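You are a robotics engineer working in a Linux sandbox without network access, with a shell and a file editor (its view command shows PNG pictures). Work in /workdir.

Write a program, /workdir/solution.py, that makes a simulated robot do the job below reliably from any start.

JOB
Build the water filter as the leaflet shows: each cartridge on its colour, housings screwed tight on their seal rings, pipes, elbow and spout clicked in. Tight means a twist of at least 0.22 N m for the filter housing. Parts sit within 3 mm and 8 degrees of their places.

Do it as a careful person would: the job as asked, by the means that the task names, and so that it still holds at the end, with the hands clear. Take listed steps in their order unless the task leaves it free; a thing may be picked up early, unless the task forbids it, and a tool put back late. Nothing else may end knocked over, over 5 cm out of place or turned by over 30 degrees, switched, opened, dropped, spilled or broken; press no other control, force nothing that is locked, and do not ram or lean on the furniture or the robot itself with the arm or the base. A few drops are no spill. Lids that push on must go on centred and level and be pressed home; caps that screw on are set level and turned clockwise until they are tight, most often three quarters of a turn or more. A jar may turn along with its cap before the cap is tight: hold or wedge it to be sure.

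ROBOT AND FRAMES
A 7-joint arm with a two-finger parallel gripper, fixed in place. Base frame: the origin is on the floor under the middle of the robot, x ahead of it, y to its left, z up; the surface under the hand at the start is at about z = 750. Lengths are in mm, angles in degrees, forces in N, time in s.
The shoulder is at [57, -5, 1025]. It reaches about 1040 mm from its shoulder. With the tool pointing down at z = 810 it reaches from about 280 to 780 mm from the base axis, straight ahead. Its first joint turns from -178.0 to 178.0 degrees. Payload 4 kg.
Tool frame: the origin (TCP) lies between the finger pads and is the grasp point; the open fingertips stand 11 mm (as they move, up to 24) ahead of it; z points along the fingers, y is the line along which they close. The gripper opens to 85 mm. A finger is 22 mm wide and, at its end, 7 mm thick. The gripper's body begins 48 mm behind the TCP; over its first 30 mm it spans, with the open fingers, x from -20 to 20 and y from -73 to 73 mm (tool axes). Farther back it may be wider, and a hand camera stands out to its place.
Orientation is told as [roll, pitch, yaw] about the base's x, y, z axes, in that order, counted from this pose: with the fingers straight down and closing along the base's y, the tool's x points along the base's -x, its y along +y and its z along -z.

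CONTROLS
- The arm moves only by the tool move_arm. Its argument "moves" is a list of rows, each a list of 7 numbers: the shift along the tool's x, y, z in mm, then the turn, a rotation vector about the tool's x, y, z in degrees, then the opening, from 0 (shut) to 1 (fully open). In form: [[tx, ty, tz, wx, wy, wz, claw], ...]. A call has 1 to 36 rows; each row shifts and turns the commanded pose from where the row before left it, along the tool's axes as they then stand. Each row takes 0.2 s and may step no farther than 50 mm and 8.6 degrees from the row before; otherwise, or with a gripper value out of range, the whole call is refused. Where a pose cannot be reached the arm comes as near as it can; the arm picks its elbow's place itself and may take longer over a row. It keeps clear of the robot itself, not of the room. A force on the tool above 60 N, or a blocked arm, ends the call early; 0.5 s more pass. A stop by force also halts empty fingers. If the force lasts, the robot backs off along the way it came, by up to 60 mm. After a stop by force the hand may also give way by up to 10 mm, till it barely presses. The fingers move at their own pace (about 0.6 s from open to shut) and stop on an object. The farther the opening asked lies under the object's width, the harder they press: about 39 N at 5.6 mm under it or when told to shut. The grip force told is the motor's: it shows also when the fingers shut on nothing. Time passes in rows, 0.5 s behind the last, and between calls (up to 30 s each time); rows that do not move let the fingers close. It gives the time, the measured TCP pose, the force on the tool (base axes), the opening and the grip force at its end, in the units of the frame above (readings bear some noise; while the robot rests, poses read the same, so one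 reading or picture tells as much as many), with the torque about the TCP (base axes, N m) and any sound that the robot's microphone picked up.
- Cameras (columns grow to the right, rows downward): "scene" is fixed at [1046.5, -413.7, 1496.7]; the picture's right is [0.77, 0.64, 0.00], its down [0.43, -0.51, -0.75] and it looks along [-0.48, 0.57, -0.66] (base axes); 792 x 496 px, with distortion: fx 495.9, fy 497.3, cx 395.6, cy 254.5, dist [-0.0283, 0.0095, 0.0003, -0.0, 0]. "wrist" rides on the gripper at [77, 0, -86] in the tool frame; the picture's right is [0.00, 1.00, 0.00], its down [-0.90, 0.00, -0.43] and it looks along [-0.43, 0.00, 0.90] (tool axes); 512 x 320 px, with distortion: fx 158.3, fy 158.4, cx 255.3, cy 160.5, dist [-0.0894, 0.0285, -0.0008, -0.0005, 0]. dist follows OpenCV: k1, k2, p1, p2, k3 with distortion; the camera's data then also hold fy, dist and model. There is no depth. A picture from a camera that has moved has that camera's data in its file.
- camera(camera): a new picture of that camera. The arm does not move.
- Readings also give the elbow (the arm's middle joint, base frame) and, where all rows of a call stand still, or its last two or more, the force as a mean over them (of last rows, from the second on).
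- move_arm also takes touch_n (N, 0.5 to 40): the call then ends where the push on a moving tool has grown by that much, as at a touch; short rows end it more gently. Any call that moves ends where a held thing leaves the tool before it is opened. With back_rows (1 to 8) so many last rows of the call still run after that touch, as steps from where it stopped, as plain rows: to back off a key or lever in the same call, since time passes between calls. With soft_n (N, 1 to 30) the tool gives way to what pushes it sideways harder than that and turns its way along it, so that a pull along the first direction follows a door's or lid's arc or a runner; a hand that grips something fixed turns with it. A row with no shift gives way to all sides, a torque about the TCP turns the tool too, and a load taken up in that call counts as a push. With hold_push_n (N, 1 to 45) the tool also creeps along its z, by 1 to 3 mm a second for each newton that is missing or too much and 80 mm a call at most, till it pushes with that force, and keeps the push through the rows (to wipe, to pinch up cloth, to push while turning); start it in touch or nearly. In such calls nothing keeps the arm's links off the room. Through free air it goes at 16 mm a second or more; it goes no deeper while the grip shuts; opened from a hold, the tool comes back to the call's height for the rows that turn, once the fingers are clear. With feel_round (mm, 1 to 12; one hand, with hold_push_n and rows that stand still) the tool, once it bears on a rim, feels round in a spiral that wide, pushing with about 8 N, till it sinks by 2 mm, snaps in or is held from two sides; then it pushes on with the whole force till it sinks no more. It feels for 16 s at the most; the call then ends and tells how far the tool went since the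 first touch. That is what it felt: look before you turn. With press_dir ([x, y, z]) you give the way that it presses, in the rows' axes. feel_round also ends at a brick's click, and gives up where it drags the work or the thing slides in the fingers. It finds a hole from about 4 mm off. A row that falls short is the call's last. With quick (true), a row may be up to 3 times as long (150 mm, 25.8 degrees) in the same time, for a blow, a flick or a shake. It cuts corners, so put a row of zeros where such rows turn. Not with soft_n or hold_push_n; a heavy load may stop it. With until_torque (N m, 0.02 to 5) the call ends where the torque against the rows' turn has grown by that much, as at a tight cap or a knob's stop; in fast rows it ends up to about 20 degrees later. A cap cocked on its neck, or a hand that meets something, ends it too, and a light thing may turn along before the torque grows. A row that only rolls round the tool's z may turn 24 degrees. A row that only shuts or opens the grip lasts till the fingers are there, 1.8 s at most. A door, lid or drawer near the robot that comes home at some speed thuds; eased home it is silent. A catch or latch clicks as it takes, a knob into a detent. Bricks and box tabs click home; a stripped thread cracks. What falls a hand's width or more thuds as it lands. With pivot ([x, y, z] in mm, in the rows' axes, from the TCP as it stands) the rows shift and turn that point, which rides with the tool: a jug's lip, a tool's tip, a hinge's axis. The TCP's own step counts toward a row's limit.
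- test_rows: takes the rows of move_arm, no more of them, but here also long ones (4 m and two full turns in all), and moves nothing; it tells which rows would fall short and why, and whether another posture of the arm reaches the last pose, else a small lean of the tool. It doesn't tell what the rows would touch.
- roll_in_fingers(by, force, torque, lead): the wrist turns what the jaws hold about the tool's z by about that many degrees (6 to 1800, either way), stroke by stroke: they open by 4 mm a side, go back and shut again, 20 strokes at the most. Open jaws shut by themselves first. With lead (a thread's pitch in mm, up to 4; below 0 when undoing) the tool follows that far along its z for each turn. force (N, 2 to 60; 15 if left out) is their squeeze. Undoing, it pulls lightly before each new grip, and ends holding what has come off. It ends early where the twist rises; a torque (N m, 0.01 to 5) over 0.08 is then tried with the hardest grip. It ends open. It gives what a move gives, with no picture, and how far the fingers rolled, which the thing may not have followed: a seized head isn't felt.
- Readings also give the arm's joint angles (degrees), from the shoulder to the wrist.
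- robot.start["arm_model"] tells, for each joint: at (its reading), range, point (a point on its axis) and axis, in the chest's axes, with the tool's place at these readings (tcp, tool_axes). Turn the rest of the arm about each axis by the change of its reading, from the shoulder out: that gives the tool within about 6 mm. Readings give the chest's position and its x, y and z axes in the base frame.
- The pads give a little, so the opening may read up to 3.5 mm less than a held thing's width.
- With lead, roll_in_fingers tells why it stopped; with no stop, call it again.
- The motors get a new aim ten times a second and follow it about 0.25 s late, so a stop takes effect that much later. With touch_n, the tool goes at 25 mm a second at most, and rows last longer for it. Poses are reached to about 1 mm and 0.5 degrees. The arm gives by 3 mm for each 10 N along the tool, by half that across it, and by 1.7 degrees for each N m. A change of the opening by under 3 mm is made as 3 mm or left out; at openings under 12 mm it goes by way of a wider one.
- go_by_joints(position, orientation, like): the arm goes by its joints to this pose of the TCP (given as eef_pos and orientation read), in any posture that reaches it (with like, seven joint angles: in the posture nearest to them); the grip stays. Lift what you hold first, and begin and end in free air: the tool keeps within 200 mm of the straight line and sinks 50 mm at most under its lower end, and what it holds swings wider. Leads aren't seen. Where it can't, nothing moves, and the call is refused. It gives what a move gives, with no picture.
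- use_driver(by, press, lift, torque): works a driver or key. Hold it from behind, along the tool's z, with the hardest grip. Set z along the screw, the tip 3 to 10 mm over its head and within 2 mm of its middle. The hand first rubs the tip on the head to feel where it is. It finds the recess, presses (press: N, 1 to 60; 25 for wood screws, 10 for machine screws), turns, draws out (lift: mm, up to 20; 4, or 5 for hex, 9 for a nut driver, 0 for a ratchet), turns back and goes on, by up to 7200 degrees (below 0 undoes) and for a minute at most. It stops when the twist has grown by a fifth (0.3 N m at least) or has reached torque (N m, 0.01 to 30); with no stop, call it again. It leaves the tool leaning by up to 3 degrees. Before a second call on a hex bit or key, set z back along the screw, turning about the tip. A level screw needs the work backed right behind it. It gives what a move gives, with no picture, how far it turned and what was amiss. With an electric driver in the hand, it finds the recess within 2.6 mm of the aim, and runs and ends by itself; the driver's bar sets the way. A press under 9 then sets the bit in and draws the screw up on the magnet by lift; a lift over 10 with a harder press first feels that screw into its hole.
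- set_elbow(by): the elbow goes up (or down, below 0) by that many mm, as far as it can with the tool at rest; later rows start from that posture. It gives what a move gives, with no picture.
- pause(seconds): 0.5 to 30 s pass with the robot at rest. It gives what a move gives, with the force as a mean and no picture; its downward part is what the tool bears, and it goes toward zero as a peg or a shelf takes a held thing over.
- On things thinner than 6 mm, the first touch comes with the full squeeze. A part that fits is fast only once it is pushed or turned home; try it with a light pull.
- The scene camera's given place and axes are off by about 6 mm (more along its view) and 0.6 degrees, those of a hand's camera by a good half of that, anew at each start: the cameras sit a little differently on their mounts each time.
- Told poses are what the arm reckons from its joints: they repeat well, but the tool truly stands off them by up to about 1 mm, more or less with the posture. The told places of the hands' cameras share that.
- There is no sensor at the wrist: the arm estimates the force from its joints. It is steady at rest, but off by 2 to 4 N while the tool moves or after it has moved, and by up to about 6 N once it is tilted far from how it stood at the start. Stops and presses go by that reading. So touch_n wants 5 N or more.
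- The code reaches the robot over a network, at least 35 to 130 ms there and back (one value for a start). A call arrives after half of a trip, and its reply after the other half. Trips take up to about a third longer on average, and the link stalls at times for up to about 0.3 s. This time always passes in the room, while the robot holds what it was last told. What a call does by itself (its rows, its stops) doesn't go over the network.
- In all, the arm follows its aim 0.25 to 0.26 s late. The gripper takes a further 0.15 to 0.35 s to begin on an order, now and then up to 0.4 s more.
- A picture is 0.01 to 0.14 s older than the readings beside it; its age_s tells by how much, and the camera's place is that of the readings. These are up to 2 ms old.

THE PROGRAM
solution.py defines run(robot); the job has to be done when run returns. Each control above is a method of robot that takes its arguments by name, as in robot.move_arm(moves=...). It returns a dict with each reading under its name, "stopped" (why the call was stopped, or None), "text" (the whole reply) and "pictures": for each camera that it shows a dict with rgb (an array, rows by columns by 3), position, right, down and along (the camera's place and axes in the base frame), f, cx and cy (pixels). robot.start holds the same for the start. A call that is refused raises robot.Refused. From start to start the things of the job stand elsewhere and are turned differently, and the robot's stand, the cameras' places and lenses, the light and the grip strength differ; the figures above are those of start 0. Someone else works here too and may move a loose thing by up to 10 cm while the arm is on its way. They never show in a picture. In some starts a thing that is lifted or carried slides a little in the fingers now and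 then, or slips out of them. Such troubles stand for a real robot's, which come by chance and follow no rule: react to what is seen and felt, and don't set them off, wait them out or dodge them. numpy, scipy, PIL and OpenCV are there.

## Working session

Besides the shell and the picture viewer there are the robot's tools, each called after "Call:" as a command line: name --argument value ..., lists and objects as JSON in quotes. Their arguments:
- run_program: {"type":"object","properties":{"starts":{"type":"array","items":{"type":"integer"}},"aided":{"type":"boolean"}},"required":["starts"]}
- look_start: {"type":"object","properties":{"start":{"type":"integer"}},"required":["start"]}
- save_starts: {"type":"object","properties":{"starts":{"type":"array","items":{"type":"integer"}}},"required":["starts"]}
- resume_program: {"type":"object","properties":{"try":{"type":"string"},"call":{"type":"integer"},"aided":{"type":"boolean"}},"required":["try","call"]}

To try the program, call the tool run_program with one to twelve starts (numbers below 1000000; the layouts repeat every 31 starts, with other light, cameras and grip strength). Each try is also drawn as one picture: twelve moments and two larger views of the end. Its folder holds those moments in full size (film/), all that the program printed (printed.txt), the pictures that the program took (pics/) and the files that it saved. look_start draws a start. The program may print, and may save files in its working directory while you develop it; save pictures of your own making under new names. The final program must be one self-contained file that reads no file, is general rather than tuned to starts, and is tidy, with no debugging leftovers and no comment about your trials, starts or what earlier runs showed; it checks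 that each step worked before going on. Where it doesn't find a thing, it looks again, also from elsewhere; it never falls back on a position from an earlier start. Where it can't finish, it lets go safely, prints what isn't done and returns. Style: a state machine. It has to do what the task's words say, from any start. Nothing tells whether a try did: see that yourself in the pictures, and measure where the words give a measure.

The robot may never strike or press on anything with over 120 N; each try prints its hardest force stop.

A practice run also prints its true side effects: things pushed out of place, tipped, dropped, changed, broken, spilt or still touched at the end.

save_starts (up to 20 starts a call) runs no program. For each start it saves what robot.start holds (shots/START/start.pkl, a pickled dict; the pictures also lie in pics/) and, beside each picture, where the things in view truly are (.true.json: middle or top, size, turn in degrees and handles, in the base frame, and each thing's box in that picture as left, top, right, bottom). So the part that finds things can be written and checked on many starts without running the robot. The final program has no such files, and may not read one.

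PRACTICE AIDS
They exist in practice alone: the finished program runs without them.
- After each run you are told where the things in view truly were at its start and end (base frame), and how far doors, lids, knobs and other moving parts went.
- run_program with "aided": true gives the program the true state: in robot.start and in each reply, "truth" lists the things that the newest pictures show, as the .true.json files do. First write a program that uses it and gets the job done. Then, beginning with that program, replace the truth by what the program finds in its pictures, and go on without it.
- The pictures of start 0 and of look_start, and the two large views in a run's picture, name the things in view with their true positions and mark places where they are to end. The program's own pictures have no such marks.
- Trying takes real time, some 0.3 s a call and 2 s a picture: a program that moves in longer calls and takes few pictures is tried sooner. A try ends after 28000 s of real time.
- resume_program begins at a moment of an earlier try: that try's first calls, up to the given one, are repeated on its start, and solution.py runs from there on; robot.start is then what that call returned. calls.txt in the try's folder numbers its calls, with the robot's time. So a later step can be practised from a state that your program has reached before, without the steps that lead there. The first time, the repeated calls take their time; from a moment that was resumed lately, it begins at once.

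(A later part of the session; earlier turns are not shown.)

```bash
cd /workdir; cat src/k_machine.py
```

```text
# ---------------------------------------------------------------------------------------------- the job

LIGHT_PUSH, SPOUT_PUSH, HELD_PUSH, FIRM_PUSH = 9.0, 10.5, 24.0, 36.0
TIGHT, TIGHT_ENOUGH = 0.4, 0.3  # N m; the twist that a housing is screwed to, and the least that counts
PITCH, STROKE_STEP = 3.0, 7.5
CAP_WIDTH, CAP_GRIP = 33.8, 114.0  # the height of the fingertips on the cap leaves the housing's dome free
MOST_TROUBLES, MOST_TRANSFERS = 10, 24

# Heights of a part's foot over the base's: where it ends, where the hand takes it, where it counts as entered and where
# it meets its seat; its free way above; and how it is held out. A ring is held out with its far side dipped.
Seating = namedtuple('Seating', 'home release entered rim rise poise', defaults=[UPRIGHT])
PLUGGED = Seating(38.3, 38.3, 45.0, SOCKET_TOP, 27.0)
SLIPPED_ON = Seating(DECK, NECK_TOP + 0.5, NECK_TOP + 3.5, NECK_TOP + 3, 20.0,
                     about((*RING_WALL, 0), turn(Y, -3)) @ shift(-0.4, 0, 0))
LOWERED_IN = Seating(DECK, DECK, DECK + 7, NECK_TOP, 35.0)
SCREWED_ON = Seating(40.5, 49.6, 51.4, NECK_TOP, 98.0)
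Step = namedtuple('Step', 'kind at seating')
Origin = namedtuple('Origin', 'pose tool')  # where a part was taken, and how the hand stood

# Where a part is tried if it does not go in: along and across the line of sight.
RETRY_OFFSETS = ((0, 0), (2.2, 0), (-2.2, 0), (1.1, 1.9), (-1.1, -1.9), (4.4, 0), (-4.4, 0), (-1.1, 1.9), (1.1, -1.9),
                 (6.6, 0), (-6.6, 0))

# The slack of a part's pose in the fingers, and the slides (along x, along z, about y) from which it is sought.
# A picture tells little of how far the shiny spout is from the camera, or of how a cartridge leans over its neck.
HELD = {kind: (0.8, 0.4, 0.8, 0.5, 0.5, 3.0) if kind in CARTRIDGES else (0.8, 0.4, 0.8, 1.5, 2.2, 3.0)
        for kind in [*KINDS, BARS]}
HELD[SPOUTS] = (0.1, 0.4, 0.1, 1.5, 0.1, 3.0)
FALLEN, SLID, LEANING = (0.4, 0.4, 4, 0.3, 0.3, 0.3), (6, 1, 6, 5, 15, 5), (0.4, 0.4, 1, 3, 3, 10)
SLIDES = ((0, 0, 0), (5, 0, 0), (-5, 0, 0), (0, 5, 0), (0, 10, 0), (0, 0, 12), (0, 0, -12), (0, 0, 25), (0, 0, -25))


class State(Enum):
    FIND_KIT = auto()
    SURVEY = auto()
    NEXT_STEP = auto()
    LOCATE = auto()
    PLAN = auto()
    SHOVE = auto()
    PICK = auto()
    CARRY = auto()
    SEAT = auto()
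    SET_DOWN = auto()
    CHECK = auto()
    PRESS = auto()
    FLATTEN = auto()
    WIPE = auto()
    SWIVEL = auto()
    SCREW = auto()
    INSPECT = auto()
    RECOVER = auto()
    GIVE_UP = auto()
    END = auto()


class Builder:
    """The state machine: each state is the method of its name and returns the next state."""

    def __init__(self, robot):
        self.robot = robot
        self.arm, self.scene = Arm(robot), Scene()
        self.eye = Eye(self.arm)
        self.mover = Mover(self.arm, self.eye, self.scene)
        self.planner = Planner(self.scene, self.arm.kinematics)
        self.steps, self.done = None, []  # the steps that are left, and (step, part) for those that are done
        self.part = self.transfer = self.origin = self.grip = self.stroke_ends = None
        self.views = []
        self.troubles = self.transfers = self.inspections = 0
        self.pressed = False

    def run(self):
        state = State.FIND_KIT
        while state is not State.END:
            try:
                state = getattr(self, state.name.lower())()
            except (Trouble, self.robot.Refused) as trouble:
                print(f'{state.name}: {trouble}')
                self.troubles += 1
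                if state is State.GIVE_UP:
                    return
                state = State.GIVE_UP if self.troubles > MOST_TROUBLES else State.RECOVER

    @property
    def step(self):
        return self.steps[0]

    def seat_pose(self, step, height):
        return self.scene.base @ shift(*step.at, height)

    def offset(self, step, T):
        """How far a part's pose is from its place: a shift and a rotation vector."""
        home = self.seat_pose(step, step.seating.home)
        return min((untwist(inverse(home) @ T @ twin) for twin in step.kind.twins),
                   key=lambda miss: np.linalg.norm(miss[3:]))

    def entered(self, step, T):
        """Whether a part with this pose stands in its seat, home or not."""
        miss, lean = self.offset(step, T), angle_between(T[:3, 2], Z)
        if step.kind is RINGS:
            return np.hypot(*miss[:2]) < 4 and lean < 30 and miss[2] + DECK < NECK_TOP + 4
        # A single stem cannot rest on the rim.
        low = step.kind.swivels or miss[2] + step.seating.home < step.seating.entered + 3.5
        return np.hypot(*miss[:2]) < 4 and lean < 14 and low

    def count_attempt(self, weight=1):
        self.transfers += weight
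        if self.transfers > MOST_TRANSFERS:
            self.troubles = MOST_TROUBLES
            raise Trouble(f'the {self.step.kind.name} has been tried too often')

    # ------------------------------------------------------------------ finding things

    def find_kit(self):
        """Find the base, set the hand camera right by it, and read the order of the cartridges off its necks."""
        arm, scene, mover = self.arm, self.scene, self.mover
        scene.tray, scene.leaflet, self.eye.whites = None, None, []
        overview = View(self.robot.camera(camera='scene')['pictures']['scene'], [])
        fit = scene.locate_base([overview], (450, 0), 750)
        radial = bearing(fit.pose[:3, 3] if fit.support > LIKELY else arm.tool[:3, 3])
        high = pointing(430 * heading(radial) + 1100 * Z, radial)
        mover.require(arm.go_by_joints(high, arm.kinematics.solve(high)[0]))
        views = [self.eye.look()]
        if fit.support < LIKELY or self.troubles:
            for side in (-50, 50, 0):
                mover.travel(turn(Z, side) @ high)
                views.append(self.eye.look())
            fit = scene.locate_base(views, (450, 0), 750)
        scene.base = fit.pose
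        scene.locate_surroundings(views + [overview])
        if scene.floor(scene.base[:3, 3]) != TRAY_Z:
            raise Trouble('the tray is not found')
        deck = apply(scene.base, (0, 0, DECK))
        self.views = [mover.look_at(deck, 225, azimuth=azimuth, leans=leans)
                      for azimuth, leans in ((115, [0]), (0, [0]), (0, [35, 25, 15]), (-110, [0]), (-110, [-20]))]
        scene.base = scene.locate_base(self.views, deck, 120).pose
        self.views += self.sweep()
        scene.base = self.eye.calibrate(self.views, on_tray(scene.base))
        if scene.refit_base(self.views[:5]).support < SURE:
            raise Trouble('the base is not found')
        scene.locate_surroundings(self.views)
        scene.map_ground(self.views)
        self.steps = ([Step(PIPES, at, PLUGGED) for at in PIPE_SEATS] + [Step(ELBOWS, INLET, PLUGGED)]
                      + [Step(RINGS, at, SLIPPED_ON) for at in NECKS]
                      + [Step(kind, at, LOWERED_IN) for kind, at in zip(scene.neck_colours(self.views[:5]), NECKS)]
                      + [Step(HOUSINGS, at, SCREWED_ON) for at in NECKS] + [Step(SPOUTS, OUTLET, PLUGGED)])
        self.find_parts()
        return State.NEXT_STEP

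    def sweep(self, xs=(-340, -170, 0, 170, 340), ys=(-80, 90), height=300):
        """Views of the tray from a grid of places above it."""
        places = [(x, y, 0) for k, x in enumerate(xs) for y in ys[::(-1) ** k]]
        return [self.mover.look_at(apply(self.scene.tray, place), height) for place in places]

    def find_parts(self):
        """Find the loose parts, from further places if need be; one may already stand in its seat."""
        scene, self.part = self.scene, None
        known = [thing for thing in scene.things
                 if thing.kind in KINDS and not thing.mounted and not scene.over_base(thing.middle)]
        fits = [scene.measure(thing, self.views) for thing in known]
        scene.things = ([thing for thing in scene.things if thing.mounted]
                        + [Thing(thing.kind, fit.pose) for thing, fit in zip(known, fits) if fit.proof > DOUBTFUL])
        if self.transfers and scene.missing(self.step.kind):
            self.search_seat(self.step)
        scene.find_missing(self.views, scene.tray[:3, 3], 600, slants=[0])
        if self.transfer and scene.missing(PIPES):
            scene.search_bars(self.views)
        if any(scene.missing(kind) for kind in KINDS):
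            self.views += self.sweep((480, 255, 85, -85, -255, -480), (-150, 0, 200), 250)
            scene.find_missing(self.views, scene.tray[:3, 3], 600, least=DOUBTFUL if self.troubles < 3 else FAINT)

    def search_seat(self, step):
        views = self.look_at_seat(step)
        fit = max((self.seen_at_seat(step, Thing(step.kind, self.seat_pose(step, DECK) @ turn(Z, yaw)), views)
                   for yaw in range(0, 360 if step.kind.swivels else 1, 30)), key=lambda each: each.support)
        if fit.support > (0.42 if step.kind is SPOUTS else LIKELY):
            self.scene.things.append(Thing(step.kind, fit.pose))

    def survey(self):
        """Find the base and the loose parts anew; look from further places if one is missing."""
        scene = self.scene
        self.arm.set_opening(FULL_WIDTH)
        self.views = self.sweep()
        fit = scene.refit_base(self.views)
        if fit.support < LIKELY:
            fit = max(fit, scene.locate_base(self.views, scene.tray[:3, 3], 500), key=lambda each: each.support)
        scene.move_base(fit.pose)
        self.find_parts()
        if self.steps and not self.candidates():
            self.troubles += 2
            raise Trouble(f'no {self.step.kind.name} is found')
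        return State.NEXT_STEP

    def candidates(self):
        """The parts that the step can go on with; a pipe that lies on the base is cleared off first."""
        return self.scene.loose(BARS) or self.scene.loose(self.step.kind)

    def next_step(self):
        if not self.steps:
            return State.INSPECT
        loose = self.candidates()
        if not loose:
            return State.SURVEY
        home = self.seat_pose(self.step, 0)[:2, 3]
        at_seat = [thing for thing in loose if np.linalg.norm(thing.pose[:2, 3] - home) < 25]
        self.part = min(at_seat or loose, key=self.planner.ease)
        return State.CHECK if self.part.kind is not BARS and self.entered(self.step, self.part.pose) else State.LOCATE

    def locate(self):
        """Measure the step's part closely, and see whether the parts round it are still where they were."""
        scene, part = self.scene, self.part
        self.arm.set_opening(FULL_WIDTH)
        centre = part.middle
        self.views = [self.mover.look_at(np.r_[centre[:2], TRAY_Z], aside=aside, height=250) for aside in (80, -80)]
        lost = []
        near = [thing for thing in scene.things if not thing.mounted and np.linalg.norm(thing.middle - centre) < 260]
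        for thing in near:
            fit = scene.reconsider(thing, self.views) if thing is part else scene.measure(thing, self.views)
            if fit.support > LIKELY:
                thing.pose = fit.pose
            elif thing is part or (fit.support < 0.25 and fit.sought > 40):
                lost.append(thing)
        scene.things = [thing for thing in scene.things if thing not in lost]
        for thing in lost:
            scene.find_missing(self.views, thing.middle, 170, [thing.kind], least=DOUBTFUL if thing is part else LIKELY)
        if any(scene.missing(thing.kind) for thing in lost):
            raise Trouble(f'a {lost[0].kind.name} is no longer where it was')
        self.part = min(scene.loose(part.kind), key=lambda thing: np.linalg.norm(thing.middle - centre))
        return State.PLAN if np.linalg.norm(self.part.middle - centre) < 40 else State.NEXT_STEP

    # ------------------------------------------------------------------ moving a part

    def plan(self):
        self.count_attempt()
        seating = self.step.seating
        goal = Place(self.seat_pose(self.step, seating.release), seating.rise, True)
        self.transfer = self.planner.plan(self.part, goal)
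        hopeless = self.transfer is NO_TRANSFER or (self.scene.snags and self.transfer.grasp.leeway)
        self.stroke_ends = self.planner.shove(self.part) if hopeless else None
        if self.transfer is NO_TRANSFER and not self.stroke_ends:
            raise Trouble(f'the {self.step.kind.name} cannot be taken')
        return State.SHOVE if self.stroke_ends else State.PICK

    def shove(self):
        """Push a part that the fingers cannot get round a little way along."""
        arm, (start, end) = self.arm, self.stroke_ends
        arm.set_opening(0)
        self.mover.travel(backed(start, STAND_OFF))
        self.mover.require(arm.move(start, 8, touch_n=9))
        arm.move(end, 5, touch_n=10)
        blocked = np.linalg.norm((arm.tool - start)[:3, 3]) < 15
        arm.move(shift(4 * unit((start - end)[:3, 3])) @ arm.tool)
        self.mover.require(arm.move(backed(arm.tool, STAND_OFF), 12))
        self.scene.snags = self.scene.snags + [start] if blocked else []
        return State.LOCATE

    def pick(self):
        """Look once more from just before the part, then take it and lift it."""
        arm, scene, mover = self.arm, self.scene, self.mover
        _, thing, grasp, twin, place = self.transfer
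        arm.set_opening(grasp.opening)
        planned = thing.pose @ twin @ grasp.pose
        mover.travel(backed(planned, STAND_OFF))
        view = self.eye.look()
        fit = scene.measure(thing, self.views + [view], square=False)
        near = scene.refit(Thing(thing.kind, fit.pose), [view], (0.7, 0.7, 0.5, 1, 1, 1), (3, 2), thing)
        if near.support < 0.33 and near.sought > 15:
            self.troubles += 1
            return State.LOCATE
        thing.pose = fit.pose @ twin
        tool = thing.pose @ grasp.pose
        if self.planner.room(thing).hand_gap(tool, grasp.opening) < -1 - grasp.leeway:
            self.views.append(view)
            return State.PLAN
        try:
            mover.close_on(thing, grasp, tool, 11 if thing.kind is SPOUTS and not place.seat else np.inf)
            self.origin = Origin(thing.pose, tool)
            if not mover.lift(self.planner.lift(thing)):
                raise Trouble(f'the {thing.kind.name} holds fast')
        except Trouble:
            self.planner.failed.append((thing.kind, grasp))
            scene.snags.append(tool)
            raise
        self.grip, self.pressed, arm.sounds = mover.load.pose, False, ''
        return State.CARRY

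    def unconfused(self, view):
        """The view less the necks if a plain cartridge is held, whose outline is lost on a floor of its colour."""
        plain = self.mover.load.shape in (SEDIMENT, CARBON)
        return view.without([apply(self.scene.base, piece) for piece in NECK_PIECES]) if plain else view

    def fit_load(self, view, grip, slack=None, **options):
        kind, pads = self.mover.carried.kind, view.tool @ shift(0, 0, fingertip(view.width) - 6)
< truncated lines 293-383 >
...------------------------------------ seating a part

    def seat(self):
        """Bring the part into its seat and let it go; where it does not go in, try again a little to the side."""
        arm, mover, seating = self.arm, self.mover, self.step.seating
        rim = seating.rim - seating.release
        if seating is SCREWED_ON:
            self.align(seating.rise - 4)
            mover.require(arm.move(raised(self.goal_tool(), rim + 15), 10, touch_n=9))
        self.align(rim + 9)
        for offset in RETRY_OFFSETS:
            self.align(rim + 3.5, offset)
            free = arm.settle()
            seated = self.lower_in(self.goal_tool(), free)
            arm.unload(free)
            if seated or not mover.holds() or not mover.lift(self.goal_tool()[2, 3] + rim + 9 - arm.aim[2, 3]):
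                mover.let_go()
                return State.CHECK
        raise Trouble(f'the {self.step.kind.name} does not go into its seat')

    def lower_in(self, goal, free):
        """Lower the part until it rests in its seat or clicks in; where it binds, rock it under a light push.

        The smooth spout is not rocked, as it would creep in the fingers.
        """
        arm, seating = self.arm, self.step.seating
        light = LIGHT_PUSH if seating is PLUGGED else LIGHT_PUSH / 2
        push, radii = (SPOUT_PUSH, ()) if self.step.kind is SPOUTS else (light, (1.2, 1.8))
        entered = seating.entered - seating.release
        for radius in radii:
            if not arm.sink(goal, free, push, entered) and self.mover.holds():
                arm.rock((arm.tool @ self.mover.load.pose)[:3, 3], radius)
        if not arm.sink(goal, free, push, entered):
            return False
        deep = arm.sink(goal, free, 4.5, 1.5 if seating is PLUGGED else -5)
        if deep and 'snap' not in arm.sounds and arm.force[2] - free[2] < 4:
            return False  # nothing resists: the part has gone past its seat
        if seating is PLUGGED and 'snap' not in arm.sounds:
            arm.sink(goal, free, HELD_PUSH, -3)
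        return True

    def seen_at_seat(self, step, part, views):
        """The best fit of a part in its seat, at any height; on a single stem it can lean till it clicks."""
        kind, seating = step.kind, step.seating
        yaws = self.offset(step, part.pose)[5] + np.array([0, -15, 15]) if kind.swivels else [0.0]
        slack = (1.0, 1.0, 2, 8, 8, 1) if kind is RINGS else (0.3, 0.3, 2, 1.2, 1.2, 10 if kind.swivels else 1)
        guesses = [(self.seat_pose(step, height) @ turn(Z, yaw), slack, 0.0)
                   for height in np.arange(seating.home, seating.rim + 2, 4.5) for yaw in yaws]
        if kind.swivels:
            mouth = self.seat_pose(step, seating.entered - 1)
            guesses += [(mouth @ turn(heading(side), 7) @ turn(Z, yaws[0]), LEANING, 0.06)
                        for side in range(0, 360, 45)]
        fits = [(self.scene.refit(Thing(kind, T), views, slack, NEAR, part, T), handicap)
                for T, slack, handicap in guesses]
        return max(fits, key=lambda pair: pair[0].support - pair[1])[0]

    def look_at_seat(self, step, first=()):
        seat, height = self.seat_pose(step, DECK)[:3, 3], 290 if step.kind is SPOUTS else 225
        views = list(first) + [self.mover.look_at(seat, height, aside=aside) for aside in (90, -90)[len(first):]]
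        fit = self.scene.refit_base(views)
        if fit.support > LIKELY:
            self.scene.move_base(fit.pose)
        return views

    def check(self):
        """See that the part is in its seat, and what it still needs."""
        step, part, arm = self.step, self.part, self.arm
        here = [self.eye.look()] if np.linalg.norm(arm.tool[:3, 3] - part.middle) < 160 else []
        self.views = self.look_at_seat(step, here)
        fit = self.seen_at_seat(step, part, self.views)
        part.pose, miss = fit.pose, self.offset(step, fit.pose)
        if fit.support < DOUBTFUL or not self.entered(step, fit.pose):
            raise Trouble(f'the {step.kind.name} is not in its seat')
        if step.seating is SCREWED_ON:
            return State.SCREW
        if step.seating is SLIPPED_ON and (miss[2] > 4.5 or np.hypot(*miss[3:5]) > 10):
            return State.WIPE if self.pressed or np.hypot(*miss[3:5]) > 15 else State.FLATTEN
        if step.seating is PLUGGED and 'snap' not in arm.sounds and not self.pressed:
            return State.PRESS
        if step.kind.swivels and abs(miss[5]) > 3:
            return State.SWIVEL
        return self.step_done()

    def step_done(self):
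        self.part.pose, self.part.mounted = self.seat_pose(self.step, self.step.seating.home), True
        self.done.append((self.steps.pop(0), self.part))
        self.troubles = self.transfers = 0
        self.planner.failed, self.scene.snags = [], []
        self.arm.sounds = ''
        return State.NEXT_STEP

    def upright_at_home(self):
        yaw = self.offset(self.step, self.part.pose)[5] if self.step.kind.swivels else 0.0
        return self.seat_pose(self.step, self.step.seating.home) @ turn(Z, yaw)

    def hover(self, push, tool):
        """Bring the fingers to where they begin to press; returns the force that is read there."""
        self.arm.set_opening(push.opening)
        self.mover.travel(backed(tool, STAND_OFF))
        self.mover.require(self.arm.move(tool, 12, touch_n=9))
        self.arm.set_opening(push.width)
        return self.arm.settle()

    def withdraw(self, push, free, height):
        self.arm.unload(free)
        self.arm.set_opening(push.opening)
        self.mover.require(self.arm.rise(height) and self.arm.move(backed(self.arm.tool, STAND_OFF), 15))

    def press(self):
        """Meet a plug where it leans, and push it upright and home with the fingertips."""
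        arm = self.arm
        self.count_attempt(3)
        push, goal = self.planner.push(self.part, self.upright_at_home(), self.part.kind.pushes)
        lean = self.part.pose[:3, 2] * [1, 1, 0] * apply(push.pose, (0, 0, fingertip(push.width)))[2]
        free = self.hover(push, shift(lean) @ raised(goal, 12))
        arm.move(raised(goal, 12), 3, touch_n=9)
        arm.move(goal, 4, touch_n=7)
        arm.sink(goal, free, FIRM_PUSH, -6)
        self.pressed = arm.force[2] - free[2] > FIRM_PUSH and arm.tool[2, 3] - goal[2, 3] < 2.2
        self.withdraw(push, free, 5)
        return State.CHECK

    def ring_push(self, pushes):
        """The side on which the ring stands highest, the best of the pushes there, and the tool's pose at its end."""
        self.count_attempt(1.5)
        home, side = self.upright_at_home(), bearing(-self.part.pose[:3, 2])
        twins = [turn(Z, side + more - bearing(home[:3, 0])) for more in (0, 12, -12)]
        return heading(side), *self.planner.push(self.part, home, pushes, twins)

    def flatten(self):
        """Push a ring that clings to its neck down on the deck, with a finger on either side of the neck."""
        _, push, goal = self.ring_push(STRADDLES)
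        free = self.hover(push, raised(goal, 22))
        self.arm.move(goal, 3, rest=1, touch_n=10)
        self.pressed = True
        self.withdraw(push, free, 20)
        return State.CHECK

    def wipe(self):
        """Wipe a ring off the rim of its neck, outward and down; gently, unless the fingertips can lean as it does."""
        arm, (outward, push, goal) = self.arm, self.ring_push(WIPES)
        way = ((4, 9), (4, 3), (0.4, 1.5)) if goal[:3, 2] @ outward > 0.25 else ((2.8, 9), (2.8, 4.4), (0.4, 3.4))
        above, on_rim, outside = (shift(height * Z - inward * outward) @ goal for inward, height in way)
        free = self.hover(push, above)
        arm.move(on_rim, 3, rest=1, touch_n=9)
        arm.move(outside, 1, rest=1)
        arm.sink(goal, free, LIGHT_PUSH, -3)
        self.pressed = False
        self.withdraw(push, free, 15)
        return State.CHECK

    def swivel(self):
        """Turn the part in its socket to point the way that the leaflet shows."""
        arm, mover, part = self.arm, self.mover, self.part
        self.count_attempt(2)
        part.pose = self.upright_at_home()
        _, grasp, tools = self.planner.swivel(part, -self.offset(self.step, part.pose)[5])
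        arm.set_opening(grasp.opening)
        mover.travel(backed(tools[0], STAND_OFF))
        mover.close_on(part, grasp, tools[0])
        arm.follow(tools[1:], rest=1, touch_n=15)
        mover.let_go()
        return State.CHECK

    def stroke(self):
        """Tool poses on the cap of the tight housing, in steps of a clockwise stroke; the tool leans if it has to."""
        room, centre = self.planner.room(self.part), self.seat_pose(self.step, SCREWED_ON.home + CAP_GRIP)[:3, 3]

        def free(T):
            return room.hand_gap(T, CAP_WIDTH + 12) > 0 and self.arm.kinematics.solve(T, raised(T, 20)) is not None

        for lean in (0, 8, 15, 22, 30):
            grip = backed(pointing((0, 0, 11 * np.sin(np.radians(lean))), 0, lean), fingertip(CAP_WIDTH))
            left, right = (list(takewhile(free, [shift(centre) @ turn(Z, bearing(centre) + side * angle) @ grip
                                                 for angle in np.arange(0, 128, STROKE_STEP)])) for side in (1, -1))
            if len(left) + len(right) > 16:
                return left[::-1] + right[1:]
        raise Trouble('the housing cannot be reached')

    def tighten(self):
        """Wind the arm up against the cap in small steps with the hardest grip; tells whether it takes the twist."""
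        arm = self.arm
        free = arm.torque[2]
        arm.set_opening(0)
        for _ in range(12):
            if arm.torque[2] - free < TIGHT:
                arm.move(about(self.part.pose[:3, 3], turn(Z, -0.4)) @ arm.aim, rest=2)
        held = arm.torque[2]
        arm.set_opening(CAP_WIDTH + 12)
        return held - arm.torque[2] > TIGHT_ENOUGH

    def screw(self):
        """Turn the housing clockwise, stroke by stroke and following its thread down, until it takes the twist."""
        arm, mover, step = self.arm, self.mover, self.step
        self.count_attempt(3)
        arc, height, tight = self.stroke(), max(self.offset(step, self.part.pose)[2], 0.0), False
        quick = angle_between(arc[0][:3, 2], -Z) < 1
        pace = 3 if quick else 1
        arc, descent = arc[::pace], PITCH * STROKE_STEP * pace / 360
        arm.set_opening(CAP_WIDTH + 12)
        mover.travel(raised(arc[0], height + 20))
        arm.settle()
        mover.require(arm.move(raised(arc[0], height), 7, touch_n=9))
        for _ in range(3 + 200 // (pace * len(arc))):
            arm.set_opening(CAP_WIDTH - 2.8)  # a grip that slips before the thread can suffer
            if arm.width < CAP_WIDTH - 1.8 or arm.width > CAP_WIDTH + 3.5:
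                arm.set_opening(CAP_WIDTH + 12)
                raise Trouble('the fingers did not close on the cap')
            heights = np.maximum(height - descent * np.arange(len(arc)), 0)
            stopped = not arm.follow([raised(T, h) for T, h in zip(arc, heights)][1:], until_torque=TIGHT, quick=quick)
            arm.set_opening(CAP_WIDTH + 12)
            reached = int(np.argmin([np.linalg.norm(untwist(inverse(T) @ arm.tool)[3:]) for T in arc]))
            height = heights[reached]
            tight = (stopped or height == 0) and self.tighten()
            if tight:
                break
            mover.require(arm.follow([raised(T, height) for T in arc[reached::-1]], rest=1, quick=quick))
        mover.require(arm.rise(35, step=12))
        fit = self.seen_at_seat(step, self.part, self.look_at_seat(step))
        self.part.pose = fit.pose
        if fit.support < DOUBTFUL:
            raise Trouble('the housing is not on its neck')
        if self.offset(step, fit.pose)[2] > 2.8:
            return State.SCREW
        return self.step_done() if tight else State.LOCATE  # one that spins at the bottom has missed its thread

    # ------------------------------------------------------------------ ending

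    def inspect(self):
        """See that the parts that show are still as they should be, and take the hand clear."""
        self.arm.set_opening(FULL_WIDTH)
        for at in (INLET, OUTLET):
            step, part = next((step, part) for step, part in self.done if step.at == at)
            fit = self.seen_at_seat(step, part, self.look_at_seat(step))
            miss = self.offset(step, fit.pose)
            if fit.support < DOUBTFUL or abs(miss[5]) > 5 or miss[2] > 3:
                self.inspections += 1
                self.done.remove((step, part))
                self.steps.append(step)
                self.part, part.pose, part.mounted, self.pressed = part, fit.pose, False, False
                return State.CHECK if self.inspections < 4 else State.GIVE_UP
        self.mover.travel(self.mover.viewpoint(self.scene.base[:3, 3], 380))
        print('The water filter is built.')
        return State.END

    def way_back(self):
        """Where to put the held part down again: as it lay or, if it has slid too far, with the hand as it stood."""
        load, origin = self.mover.load, self.origin
        tool = origin.pose @ inverse(load.pose)
        reached = self.arm.kinematics.solve(tool, raised(tool, 20)) is not None
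        if reached and self.mover.room().hand_gap(tool, load.width) > -1:
            return Place(origin.pose)
        before, now = (apply(T, load.shape.skin)[:, 2].min() for T in (origin.pose, origin.tool @ load.pose))
        return Place(raised(origin.tool @ load.pose, max(before - now, 0.0)))

    def lift_clear(self):
        """Lift the held part clear of the place that it was bound for; tells whether it came free."""
        return self.mover.lift(max(25.0, self.goal_tool()[2, 3] + self.transfer.place.rise - self.arm.aim[2, 3]))

    def recover(self):
        """Put down what the hand holds, get clear of the parts and look at everything anew."""
        arm, mover = self.arm, self.mover
        if not mover.load or arm.width < SHUT:
            mover.carried = mover.load = None
            arm.move(backed(arm.tool, 25), 10)
        elif mover.holds() and self.origin and self.lift_clear():
            self.transfer, self.origin = self.transfer._replace(place=self.way_back()), None
            mover.travel(raised(self.goal_tool(), self.transfer.place.rise))
            self.set_down()
        else:
            free = arm.force if np.linalg.norm(arm.force) < 6 else np.zeros(3)
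            arm.rise(-200, step=8, touch_n=8)
            arm.unload(free)
            mover.let_go()
        return State.FIND_KIT if self.steps is None else State.SURVEY

    def give_up(self):
        names = ['everything'] if self.steps is None else [step.kind.name for step in self.steps]
        print('Not done: ' + (', '.join(names) or 'the last inspection'))
        self.recover()
        self.mover.travel(self.mover.room().overhead(self.arm.tool, self.arm.width))
        return State.END


def run(robot):
    Builder(robot).run()
```

```bash
cd /workdir; cat src/j_move.py; cat src/h_scene.py; sed -n 290,385p src/k_machine.py
```

```text
# ---------------------------------------------------------------------------------------------- moving about


class Mover:
    """Takes the hand, and the part that it holds, from place to place and looks at things."""

    def __init__(self, arm, eye, scene):
        self.arm, self.eye, self.scene = arm, eye, scene
        self.carried = self.load = None

    def room(self):
        return Room(self.scene, self.arm.kinematics, self.carried)

    def holds(self):
        return self.load is not None and self.arm.width > max(SHUT, self.load.width - 6)

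    def require(self, arrived):
        if self.load and not self.holds():
            raise Trouble(f'the {self.carried.kind.name} slipped out of the fingers')
        if not arrived:
            raise Trouble(f'a move ended early: {self.arm.stopped or "out of reach"}')

    def travel(self, target):
        """Rise, swing over at the travelling height and come down to the target."""
        arm, room = self.arm, self.room()
        step = 25.0 if self.load else 40.0
        high, end = (room.overhead(T, arm.width, self.load) for T in (arm.tool, target))
        solved = arm.kinematics.solve(end)
        if solved is None:
            raise Trouble('the place is out of reach')
        if np.linalg.norm(high[:3, 3] - arm.tool[:3, 3]) > 3:
            self.require(arm.move(high, step) or np.linalg.norm(arm.force) < 15)
        count = int(max(np.abs(solved[0] - arm.joints).max() / 6.5,
                        np.linalg.norm(end[:3, 3] - arm.tool[:3, 3]) / step)) + 1
        shares = np.linspace(0, 1, count + 1)[:, None]
        path = arm.kinematics.forward(arm.joints + shares * (solved[0] - arm.joints))
        offset = untwist(inverse(path[0]) @ arm.tool)
        path = [room.overhead(T @ twist(offset * (1 - share)), arm.width, self.load)
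                for T, share in zip(path[1:-1], shares[1:])]
        if not arm.follow(path + [end]):
            self.require(np.linalg.norm(arm.force) < 15)
            high = room.overhead(raised(arm.tool, 50), arm.width, self.load)
            self.require(arm.move(high, step) or np.linalg.norm(arm.force) < 15)
            self.require(arm.go_by_joints(room.overhead(raised(end, 50), arm.width, self.load), solved[0]))
            self.require(arm.move(end, step))
        if end[2, 3] > target[2, 3] + 0.5:
            self.require(arm.move(target, 15, touch_n=15))
        self.require(True)

    def viewpoint(self, point, height, aside=0.0, azimuth=0.0, leans=(0, 15, 30, 45)):
        """A tool pose whose camera looks down on a point, from a little to its side; as near to that as the arm can."""
        kinematics, radial, room = self.arm.kinematics, bearing(point), self.room()
        for outward, share in product((0, 60, 120), (1, 0.75, 0.5, 0)):
            facing, tools = radial + share * azimuth, []
            for lean in leans:
                tool = pointing((0, 0, 0), facing, lean)
                camera = point + height * (Z - np.tan(np.radians(lean - 8)) * heading(facing))
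                camera += aside * heading(radial + 90) + outward * heading(radial)
                tools.append(shift(camera - (tool @ self.eye.mount)[:3, 3]) @ tool)
            for tool in sorted(tools, key=lambda T: max(kinematics.stretch(T), kinematics.span - 10)):
                tool = room.overhead(tool, self.arm.width, self.load)
                if kinematics.solve(tool) is not None:
                    return tool
        raise Trouble('the place cannot be looked at')

    def look_at(self, point, height=240.0, **options):
        self.travel(self.viewpoint(point, height, **options))
        return self.eye.look()

    def close_on(self, thing, grasp, tool, thinnest=np.inf):
        """Come at a part along the fingers and close them on it; `thinnest` admits a grip on a thinner stretch."""
        arm = self.arm
        self.require(arm.move(backed(tool, 14), 16, touch_n=15))
        self.require(arm.move(tool, 7, rest=1, touch_n=9) or np.linalg.norm((arm.tool - tool)[:3, 3]) < 1.5)
        arm.set_opening(0)
        arm.follow([arm.aim], rest=1)
        if not min(grasp.width, thinnest) - 4.5 < arm.width < grasp.width + 4:
            closed = arm.width
            arm.set_opening(grasp.opening)
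            raise Trouble(f'the fingers closed to {closed:.0f} mm, not on the {thing.kind.name}')
        held = inverse(arm.tool) @ thing.pose
        centred = shift(0, -(held @ grasp.pose)[1, 3], 0) @ held
        self.carried, self.load = thing, Load(thing.kind.shape, centred, arm.width)

    def lift(self, height):
        """Lift the part straight up; tells whether it came free, and stops pulling if it holds fast."""
        arm, free = self.arm, self.arm.force
        stuck = not arm.rise(height, step=5, touch_n=11) and arm.force[2] < free[2] - 5
        self.require(True)
        if stuck:
            arm.unload(free)
        return not stuck

    def let_go(self):
        """Open the fingers as far as there is room, and draw them back."""
        arm, room, thing = self.arm, self.room(), self.carried
        skin = apply(self.load.pose, self.load.shape.skin)
        way = [arm.tool, *straight(arm.tool, backed(arm.tool, STAND_OFF), 15)]

        def clear(width):
            own = min(box_distance(finger_boxes(width), skin + [0, 0, back]).min()
                      for back in range(0, int(STAND_OFF), 6))
            return min(own - 2, *(room.hand_gap(T, width) for T in way), 3.0)

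        thing.pose = arm.tool @ self.load.pose
        self.carried = self.load = None
        arm.set_opening(max((min(arm.width + play, FULL_WIDTH) for play in (20, 15, 10)), key=clear))
        self.require(arm.move(backed(arm.tool, STAND_OFF), 12))
# ---------------------------------------------------------------------------------------------- the scene

SURE, LIKELY, DOUBTFUL, FAINT = 0.62, 0.48, 0.35, 0.25  # shares of a part's edges that must be found in the pictures


@dataclass(eq=False)
class Thing:
    kind: Kind
    pose: np.ndarray
    mounted: bool = False

    @property
    def middle(self):
        return apply(self.pose, self.kind.shape.middle)

    @property
    def skin(self):
        return apply(self.pose, self.kind.shape.skin)

    @property
    def pieces(self):
        return [apply(self.pose, piece) for piece in self.kind.shape.pieces]


def on_tray(T):
    """The level pose on the tray's floor that is nearest to T."""
    return shift(*T[:2, 3], TRAY_Z) @ turn(Z, bearing(T[:3, 0]))


def base_pattern():
    ports = np.array([(*port.start[:2], TRAY_Z + SOCKET_TOP - 4) for port in PORTS if port.colour == BLUE])
    return [Marks(outline(*BASE_HALF - 9, TRAY_Z + DECK, 35), WHITE, True),
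            Marks(outline(*BASE_HALF + 12, TRAY_Z + DECK, 35), WHITE, False),
            Marks(ports, WHITE, False), Marks(ports * [1, -1.25, 1], WHITE, True)]


def tray_pattern():
    return [Marks(outline(*TRAY_HALF - inset, TRAY_Z, 45), SLATE, inset > 0) for inset in (-12, -5, 9)]


def stand_pattern():
    def circles(radii):
        return np.array([stand.end + TRAY_Z * Z + radius * heading(angle)
                         for stand, radius in zip(STANDS, radii) for angle in range(0, 360, 60)])

    return [Marks(circles(stand.bore - 2.5 for stand in STANDS), SHADE, True, 2),
            Marks(circles((stand.bore + stand.radius) / 2 for stand in STANDS), SHADE, False)]


def leaflet_pattern():
    def border(inset):
        xs, zs = np.linspace(-1, 1, 15) * (LEAFLET_HALF - inset), np.linspace(30, 150, 6)
        points = np.vstack([lattice(xs, [0], [inset]), lattice(xs[[0, -1]], [0], zs)])
        return apply(shift(0, 0, TABLE_Z) @ LEAFLET_LEAN, points)

    return [Marks(border(8), WHITE, True), Marks(border(-8), WHITE, False)]


class Scene:
    """Where everything is, as far as it has been seen."""

    def __init__(self):
        self.base = self.tray = self.leaflet = None
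        self.things = []
        self.ground = np.zeros((0, 3))  # places where the tray or the table has been seen
        self.snags = []  # poses at which the hand failed to get hold of a part, or to move it

    def loose(self, kind):
        return [thing for thing in self.things if thing.kind is kind and not thing.mounted]

    def missing(self, kind):
        return kind.count - sum(thing.kind.name == kind.name for thing in self.things)

    def mistrust(self, tool):
        """The cost of going to a pose like one at which the hand has failed."""
        return 3.0 * sum(np.linalg.norm(untwist(inverse(snag) @ tool)) < 25 for snag in self.snags)

    def fixtures(self):
        """Convex pieces of everything but the parts and the tray."""
        pieces = [] if self.base is None else [apply(self.base, piece) for piece in BASE.pieces]
        if self.leaflet is not None:
            pieces += [apply(self.leaflet, LEAFLET), apply(self.leaflet, LEAFLET_STAND)]
        return pieces

    def obstacles(self, *without):
        pieces = self.fixtures() + [thing.skin for thing in self.things if thing not in without]
        return np.vstack(pieces + ([] if self.tray is None else [apply(self.tray, TRAY.skin)]) + [np.zeros((0, 3))])

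    def floor(self, points):
        """The height of the tray or the table under points."""
        if self.tray is None:
            return np.full(np.shape(points)[:-1], TRAY_Z)
        inside = (np.abs(apply(inverse(self.tray), points)[..., :2]) < TRAY_HALF + 3).all(-1)
        return np.where(inside, TRAY_Z, TABLE_Z)

    def over_base(self, point, margin=0.0):
        return (np.abs(apply(inverse(self.base), point)[:2]) < BASE_HALF + margin).all()

    def unhidden(self, views, point, *without):
        """The views less what other parts in front of a point, the base's ports and the spout's holder hide."""
        def in_front(thing, view):
            eye = view.pose[:3, 3]
            return np.linalg.norm(thing.skin - eye, axis=1).min() < np.linalg.norm(point - eye)

        others = [thing for thing in self.things if thing not in without]
        screens = [(BASE, self.base)] if self.over_base(point, 30) else []
        screens += [(TRAY, self.tray)] if np.linalg.norm(apply(inverse(self.tray), point)[:2] - HOLDER) < 40 else []
        return [view.without([piece for thing in others if in_front(thing, view) for piece in thing.pieces], screens)
                for view in views]

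    def locate_base(self, views, centre, half):
        """The best fit of the base within a square."""
        guesses = Evidence(views, centre, half, 5.0).search(base_pattern(), range(0, 360, 5), 2, apart=60)
        poses = [shift(0, 0, TRAY_Z) @ guess.pose @ flip for guess in guesses for flip in turns(2)]
        fits = [fit_pose(BASE, guess, views, [12, 12, 0.5, 0.1, 0.1, 4]) for guess in poses]
        return max(fits, key=lambda fit: fit.support)

    def locate_surroundings(self, views):
        evidence = Evidence(views, self.base[:3, 3], 560, 4.0)
        rough = evidence.search(tray_pattern(), range(0, 180, 3))[0].pose
        facing = bearing(rough[:3, 0]) + 180 * (rough[:2, 1] @ rough[:2, 3] < 0)
        evidence = Evidence(views, rough[:3, 3], 440, 2.0)
        guess = evidence.search(tray_pattern() + stand_pattern(), facing + np.arange(-2, 2.1, 0.5))[0]
        self.tray = shift(0, 0, TRAY_Z) @ guess.pose
        evidence = Evidence([view.without([apply(self.base, BASE.skin)]) for view in views], self.tray[:3, 3], 680, 4.0)
        guess = evidence.search(leaflet_pattern(), bearing(self.tray[:3, 0]) + np.arange(-40, 41, 2))[0]
        self.leaflet = shift(0, 0, TABLE_Z) @ guess.pose if guess.score > 0.25 else None

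    def neck_colours(self, views):
        """The kinds of cartridge in the order of the necks, by the colours of the necks' floors."""
        def match(kind, at):
            points = apply(self.base @ shift(*at, DECK), [12 * heading(angle) for angle in range(0, 360, 30)])[None]
            colour, shown = kind.shape.colour[0], [(view, view.project(points)) for view in views]
            return sum((view.sample(view.match[colour], pixels) * view.shows(pixels)).sum() for view, pixels in shown)

        return max(permutations(CARTRIDGES), key=lambda kinds: sum(match(kind, at) for kind, at in zip(kinds, NECKS)))

    def map_ground(self, views):
        """Note the places on and beside the tray where there is a surface to put things on."""
        places = apply(self.tray, lattice(np.arange(-500, 501, 20), np.arange(-130, 251, 20), [0]))
        evidence = Evidence(views, self.tray[:3, 3], 640, 5.0)
        seen = cv2.blur(evidence.layer(GROUND, round(TRAY_Z / evidence.LEVEL)), (19, 19))
        i, j = np.rint((places[:, :2] - evidence.corner) / evidence.step).astype(int).T
        places[:, 2] = self.floor(places)
        self.ground = places[(places[:, 2] == TRAY_Z) | (seen[i, j] > 0.75)]

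    def move_base(self, new):
        for thing in self.things:
            if thing.mounted:
                thing.pose = new @ inverse(self.base) @ thing.pose
        self.base = new

    def refit_base(self, views):
        """Fit the base anew, looking past the parts on and round it."""
        hidden = [piece for thing in self.things for piece in thing.pieces if piece[:, 2].max() > TRAY_Z + DECK]
        return fit_pose(BASE, on_tray(self.base), [view.without(hidden) for view in views],
                        [1.5, 1.5, 0.4, 0.15, 0.15, 0.6])

    def refit(self, thing, views, slack=(3, 3, 2, 6, 6, 6), reaches=FAR, same=None, frame=None):
        views = self.unhidden(best_views(views, thing.skin[::7], 4), thing.middle, thing, same)
        if not views:
            return Fit(thing.pose, 0.0, 0.0, 0)
        return fit_pose(thing.kind.shape, thing.pose, views, slack, reaches, frame)

    def settled(self, T):
        """The pose of the lying spout, lowered: as its underside mirrors the ground, it seems to lie too high."""
        feet = apply(T, SPOUT_FEET[:, :3])
        heights = feet[:, 2] - SPOUT_FEET[:, 3] - self.floor(feet)
        lowered = feet - np.outer(np.minimum(np.minimum(heights, 0.7 * heights), (3, 2, 2)), Z)
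        rotation = Rotation.align_vectors(lowered - lowered.mean(0), feet - feet.mean(0))[0]
        return pose(rotation.as_matrix(), lowered.mean(0)) @ shift(-feet.mean(0)) @ T

    def measure(self, thing, views, square=True):
        """Fit a loose part anew; if it rests on a known surface, that sets its height."""
        fit = self.refit(thing, views)
        shape, T = thing.kind.shape, thing.kind.squared(fit.pose) if square else fit.pose
        if thing.kind is SPOUTS and T[2, 2] < 0.7:
            return fit._replace(pose=self.settled(T))
        fit = fit._replace(pose=T)
        may_lean = shape.gap(T, self.obstacles(thing)) < 6
        for rest in thing.kind.rests:
            up = T[:3, :3] @ rest.orientation[2, :3]
            if angle_between(up, Z) < (3.5 if may_lean else 12):
                T = about(apply(T, shape.middle), aligning(up, Z)) @ T
        skin = apply(T, shape.skin)
        height = (skin[:, 2] - self.floor(skin)).min()
        excess = min((height - level for level in ((0, RAIL_TOP) if thing.kind is RINGS else (0,))), key=abs)
        if abs(excess) < 4:
            lowered = Thing(thing.kind, raised(T, -excess))
            resting_fit = self.refit(lowered, views, (3, 3, 0.1, 0.2, 0.2, 4), (3, 2, 2), thing)
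            if resting_fit.support > fit.support - 0.12:
                return resting_fit._replace(support=max(fit.support, resting_fit.support))
        return fit

    def reconsider(self, thing, views):
        """Measure a part; if it fits only fairly well, try the other ways in which it may have come to rest."""
        fit = self.measure(thing, views)
        if fit.support < 0.75 and thing.kind is not SPOUTS:
            rivals = self.search(thing.kind, views, thing.middle, 130, self.over_base(thing.middle), same=thing)
            rival = max(rivals, key=lambda each: each.proof, default=fit)
            if rival.support > fit.support + 0.15 and rival.proof > max(fit.proof, LIKELY):
                thing.pose = rival.pose
                return self.measure(thing, views)
        return fit

    def plausible(self, thing):
        """A part neither passes through another nor floats, but for a bar on its unseen legs."""
        skin = thing.skin
        height = (skin[:, 2] - self.floor(skin)).min()
        others = np.vstack([apply(self.base, BASE.skin)] + [other.skin for other in self.things if other is not thing])
        gap = thing.kind.shape.gap(thing.pose, others)
        return height > -6 and gap > -4 and (height < 14 or gap < 5 or thing.kind is BARS)

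    def search(self, kind, views, centre, half, on_deck=False, slant=0, same=None):
        """Fits of a kind of part, flat or at a slant, where its colours show; `same` is the part, if it is known."""
        floor, around = (TRAY_Z + DECK, WHITE) if on_deck else (TRAY_Z - 1, GROUND)
        known = [piece for thing in self.things if thing is not same for piece in thing.pieces]
        known += [] if on_deck else self.fixtures()
        evidence = Evidence([view.without(known) for view in views], centre, half, unseen={around: 0.5})
        guesses = []
        for rest in kind.rests:
            for axis in (0, 90, 180, 270) if slant and rest.period > 1 else (0,):
                orientation = turn(heading(axis), slant) @ rest.orientation
                placed = resting(kind.shape, orientation, floor + (0 if slant else rest.lift))
                yaws = np.arange(0, 360 if slant else rest.period, 10 if kind.shape.reach > 60 else 15)
                found = evidence.search(pattern_of(kind.shape, placed, around), yaws, self.missing(kind) + 4)
                guesses += [guess._replace(pose=guess.pose @ placed) for guess in found
                            if guess.score > 0.08 and np.hypot(*guess.pose[:2, 3]) < 1080]
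        guesses = sorted(guesses, key=lambda guess: -guess.score)[:20]
        return [self.refit(Thing(kind, guess.pose), views, (4, 4, 4, 10, 10, 8), same=same) for guess in guesses]

    def adopt(self, kind, fits, least):
        """Take the best of the fits for the parts of the kind that are missing."""
        for fit in sorted(fits, key=lambda each: -each.proof):
            thing = Thing(kind, fit.pose)
            twice = any(np.linalg.norm(thing.middle - other.middle) < 8 for other in self.loose(kind))
            if fit.proof > least and fit.sought > 35 and self.missing(kind) and not twice and self.plausible(thing):
                self.things.append(thing)

    def search_holder(self, views):
        """Add the spout if it stands in its holder, where it mirrors the ground and is hard to see."""
        poses = [self.tray @ shift(*HOLDER, 0) @ turn(Z, yaw) for yaw in range(0, 360, 20)]
        fits = [self.refit(Thing(SPOUTS, T), views, (1.5, 1.5, 0.2, 1.5, 1.5, 10), frame=T) for T in poses]
        fit = max(fits, key=lambda each: each.support)
        if fit.support > 0.27 and fit.sought > 70:
            self.things.append(Thing(SPOUTS, fit.pose))

    def search_bars(self, views):
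        """Add a pipe that has fallen on the base; as its legs may hide some of the bar, the edges alone decide."""
        fits = [fit for slant in (0, 24, 40) for fit in self.search(BARS, views, self.base[:3, 3], 180, True, slant)]
        self.adopt(BARS, [fit._replace(proof=fit.support) for fit in fits if self.over_base(fit.pose[:3, 3], 10)], SURE)

    def find_missing(self, views, centre, half, kinds=KINDS, slants=(0, 12, 24, 40, 60), least=LIKELY):
        """Search on the tray and the table and then on the base: for parts that lie flat, then for those that lean."""
        fits = {kind: [] for kind in kinds}
        for slant, on_deck, kind in product(slants, (False, True), kinds):
            if self.missing(kind):
                square = (self.base[:3, 3], 180) if on_deck else (centre, half)
                fits[kind] += self.search(kind, views, *square, on_deck, slant)
                self.adopt(kind, fits[kind], LIKELY)
            if kind is SPOUTS and self.missing(kind) and not slant and not on_deck:
                self.search_holder(views)
        for kind in kinds:
            self.adopt(kind, fits[kind], least)



    def fit_load(self, view, grip, slack=None, **options):
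        kind, pads = self.mover.carried.kind, view.tool @ shift(0, 0, fingertip(view.width) - 6)
        slack = slack or HELD[kind]
        return fit_pose(kind.shape, view.tool @ grip, [self.unconfused(view)], slack, frame=pads, **options)

    def kept_grip(self, view, grip, certainty):
        """The fit of the part if it still sits as in `grip`; one that strays far from that has no support."""
        fit = self.fit_load(view, grip, reaches=NEAR)
        strayed = np.linalg.norm((fit.pose - view.tool @ grip)[:3, 3]) > 3.5 / certainty ** 2
        return fit._replace(support=0.0) if strayed else fit

    def slid_grip(self, view):
        """The best fit of the part if it has slid in the fingers: most likely straight down, else by turning."""
        guess, shiny = view.tool @ self.grip, self.mover.carried.kind is SPOUTS
        fits = [self.fit_load(view, self.grip, reaches=NEAR)]
        if not shiny or angle_between(guess[:3, 2], Z) < 45:
            fits += [fit_pose(self.mover.load.shape, raised(guess, -drop), [self.unconfused(view)], FALLEN, NEAR)
                     for drop in (6, 12, 18, 26)]
        if not shiny:
            turned = [self.fit_load(view, self.grip, SLID, nudge=np.array([x, 0, z, 0, tilt, 0]))
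                      for x, z, tilt in SLIDES]
            fits += [fit._replace(support=fit.support - 0.15) for fit in turned]
        return max(fits, key=lambda each: each.support)

    def examine_load(self, certainty=0.8):
        """Measure how the part sits in the fingers; a small change is believed if the picture supports it that well.

        A slide must show again from higher up, before another background.
        """
        mover, view = self.mover, self.eye.look()
        mover.require(True)
        fit = self.kept_grip(view, self.grip, certainty)
        slid = self.slid_grip(view) if fit.support < 0.8 else fit
        if slid.support > max(fit.support + 0.15, SURE):
            grip = inverse(view.tool) @ slid.pose
            mover.lift(30)
            view = self.eye.look()
            fit, again = (self.kept_grip(view, each, certainty) for each in (self.grip, grip))
            if again.support > max(fit.support + 0.1, SURE):
                fit, self.grip = again, inverse(view.tool) @ again.pose
                mover.load = mover.load._replace(pose=self.grip)
        if fit.support > certainty:
            mover.load = mover.load._replace(pose=inverse(view.tool) @ fit.pose)
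        mover.carried.pose = view.tool @ mover.load.pose
        return view

    def goal_tool(self):
        place = self.transfer.place
        return place.pose @ (self.step.seating.poise if place.seat else UPRIGHT) @ inverse(self.mover.load.pose)

    def align(self, height, offset=(0, 0)):
        """Look at the part and the base together, and bring the part over its seat at a height above its goal."""
        scene, place = self.scene, self.transfer.place
        fit = scene.refit_base([self.examine_load()])
        if fit.support < 0.22 and fit.sought > 25:
            raise Trouble('the base is no longer where it was')
        if fit.support > LIKELY:
            moved = place._replace(pose=fit.pose @ inverse(scene.base) @ place.pose)
            self.transfer = self.transfer._replace(place=moved)
            scene.move_base(fit.pose)
        self.check_room()
        sight = bearing(place.pose[:3, 3] - (self.arm.tool @ self.eye.mount)[:3, 3])
        target = shift(apply(turn(Z, sight), (*offset, height))) @ self.goal_tool()
        self.mover.require(self.arm.move(target, 7, rest=1, touch_n=9))

    def check_room(self):
        if self.mover.room().hand_gap(self.goal_tool(), self.arm.width) < -2.5:
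            raise Trouble('the part sits too badly in the fingers')

    def carry(self):
        place = self.transfer.place
        self.examine_load(0.55)
        self.grip = self.mover.load.pose
        self.check_room()
        self.mover.travel(raised(self.goal_tool(), place.rise))
        return State.SEAT if place.seat else State.SET_DOWN

    def set_down(self):
        """Lower the part until it touches, and let it go."""
        arm, mover = self.arm, self.mover
        self.examine_load(0.65)
        goal = self.goal_tool()
        mover.require(arm.move(raised(goal, 8), touch_n=8))
        free = arm.settle()
        arm.sink(goal, free, 3.5, -8)
        arm.unload(free)
        mover.require(True)
        thing = mover.carried
        mover.let_go()
        thing.pose = thing.kind.lying(thing.pose, self.scene.floor(thing.middle))
        return State.SURVEY if thing.kind is BARS else State.LOCATE

    # ------------------------------------------------------------------ seating a part

    def seat(self):
```

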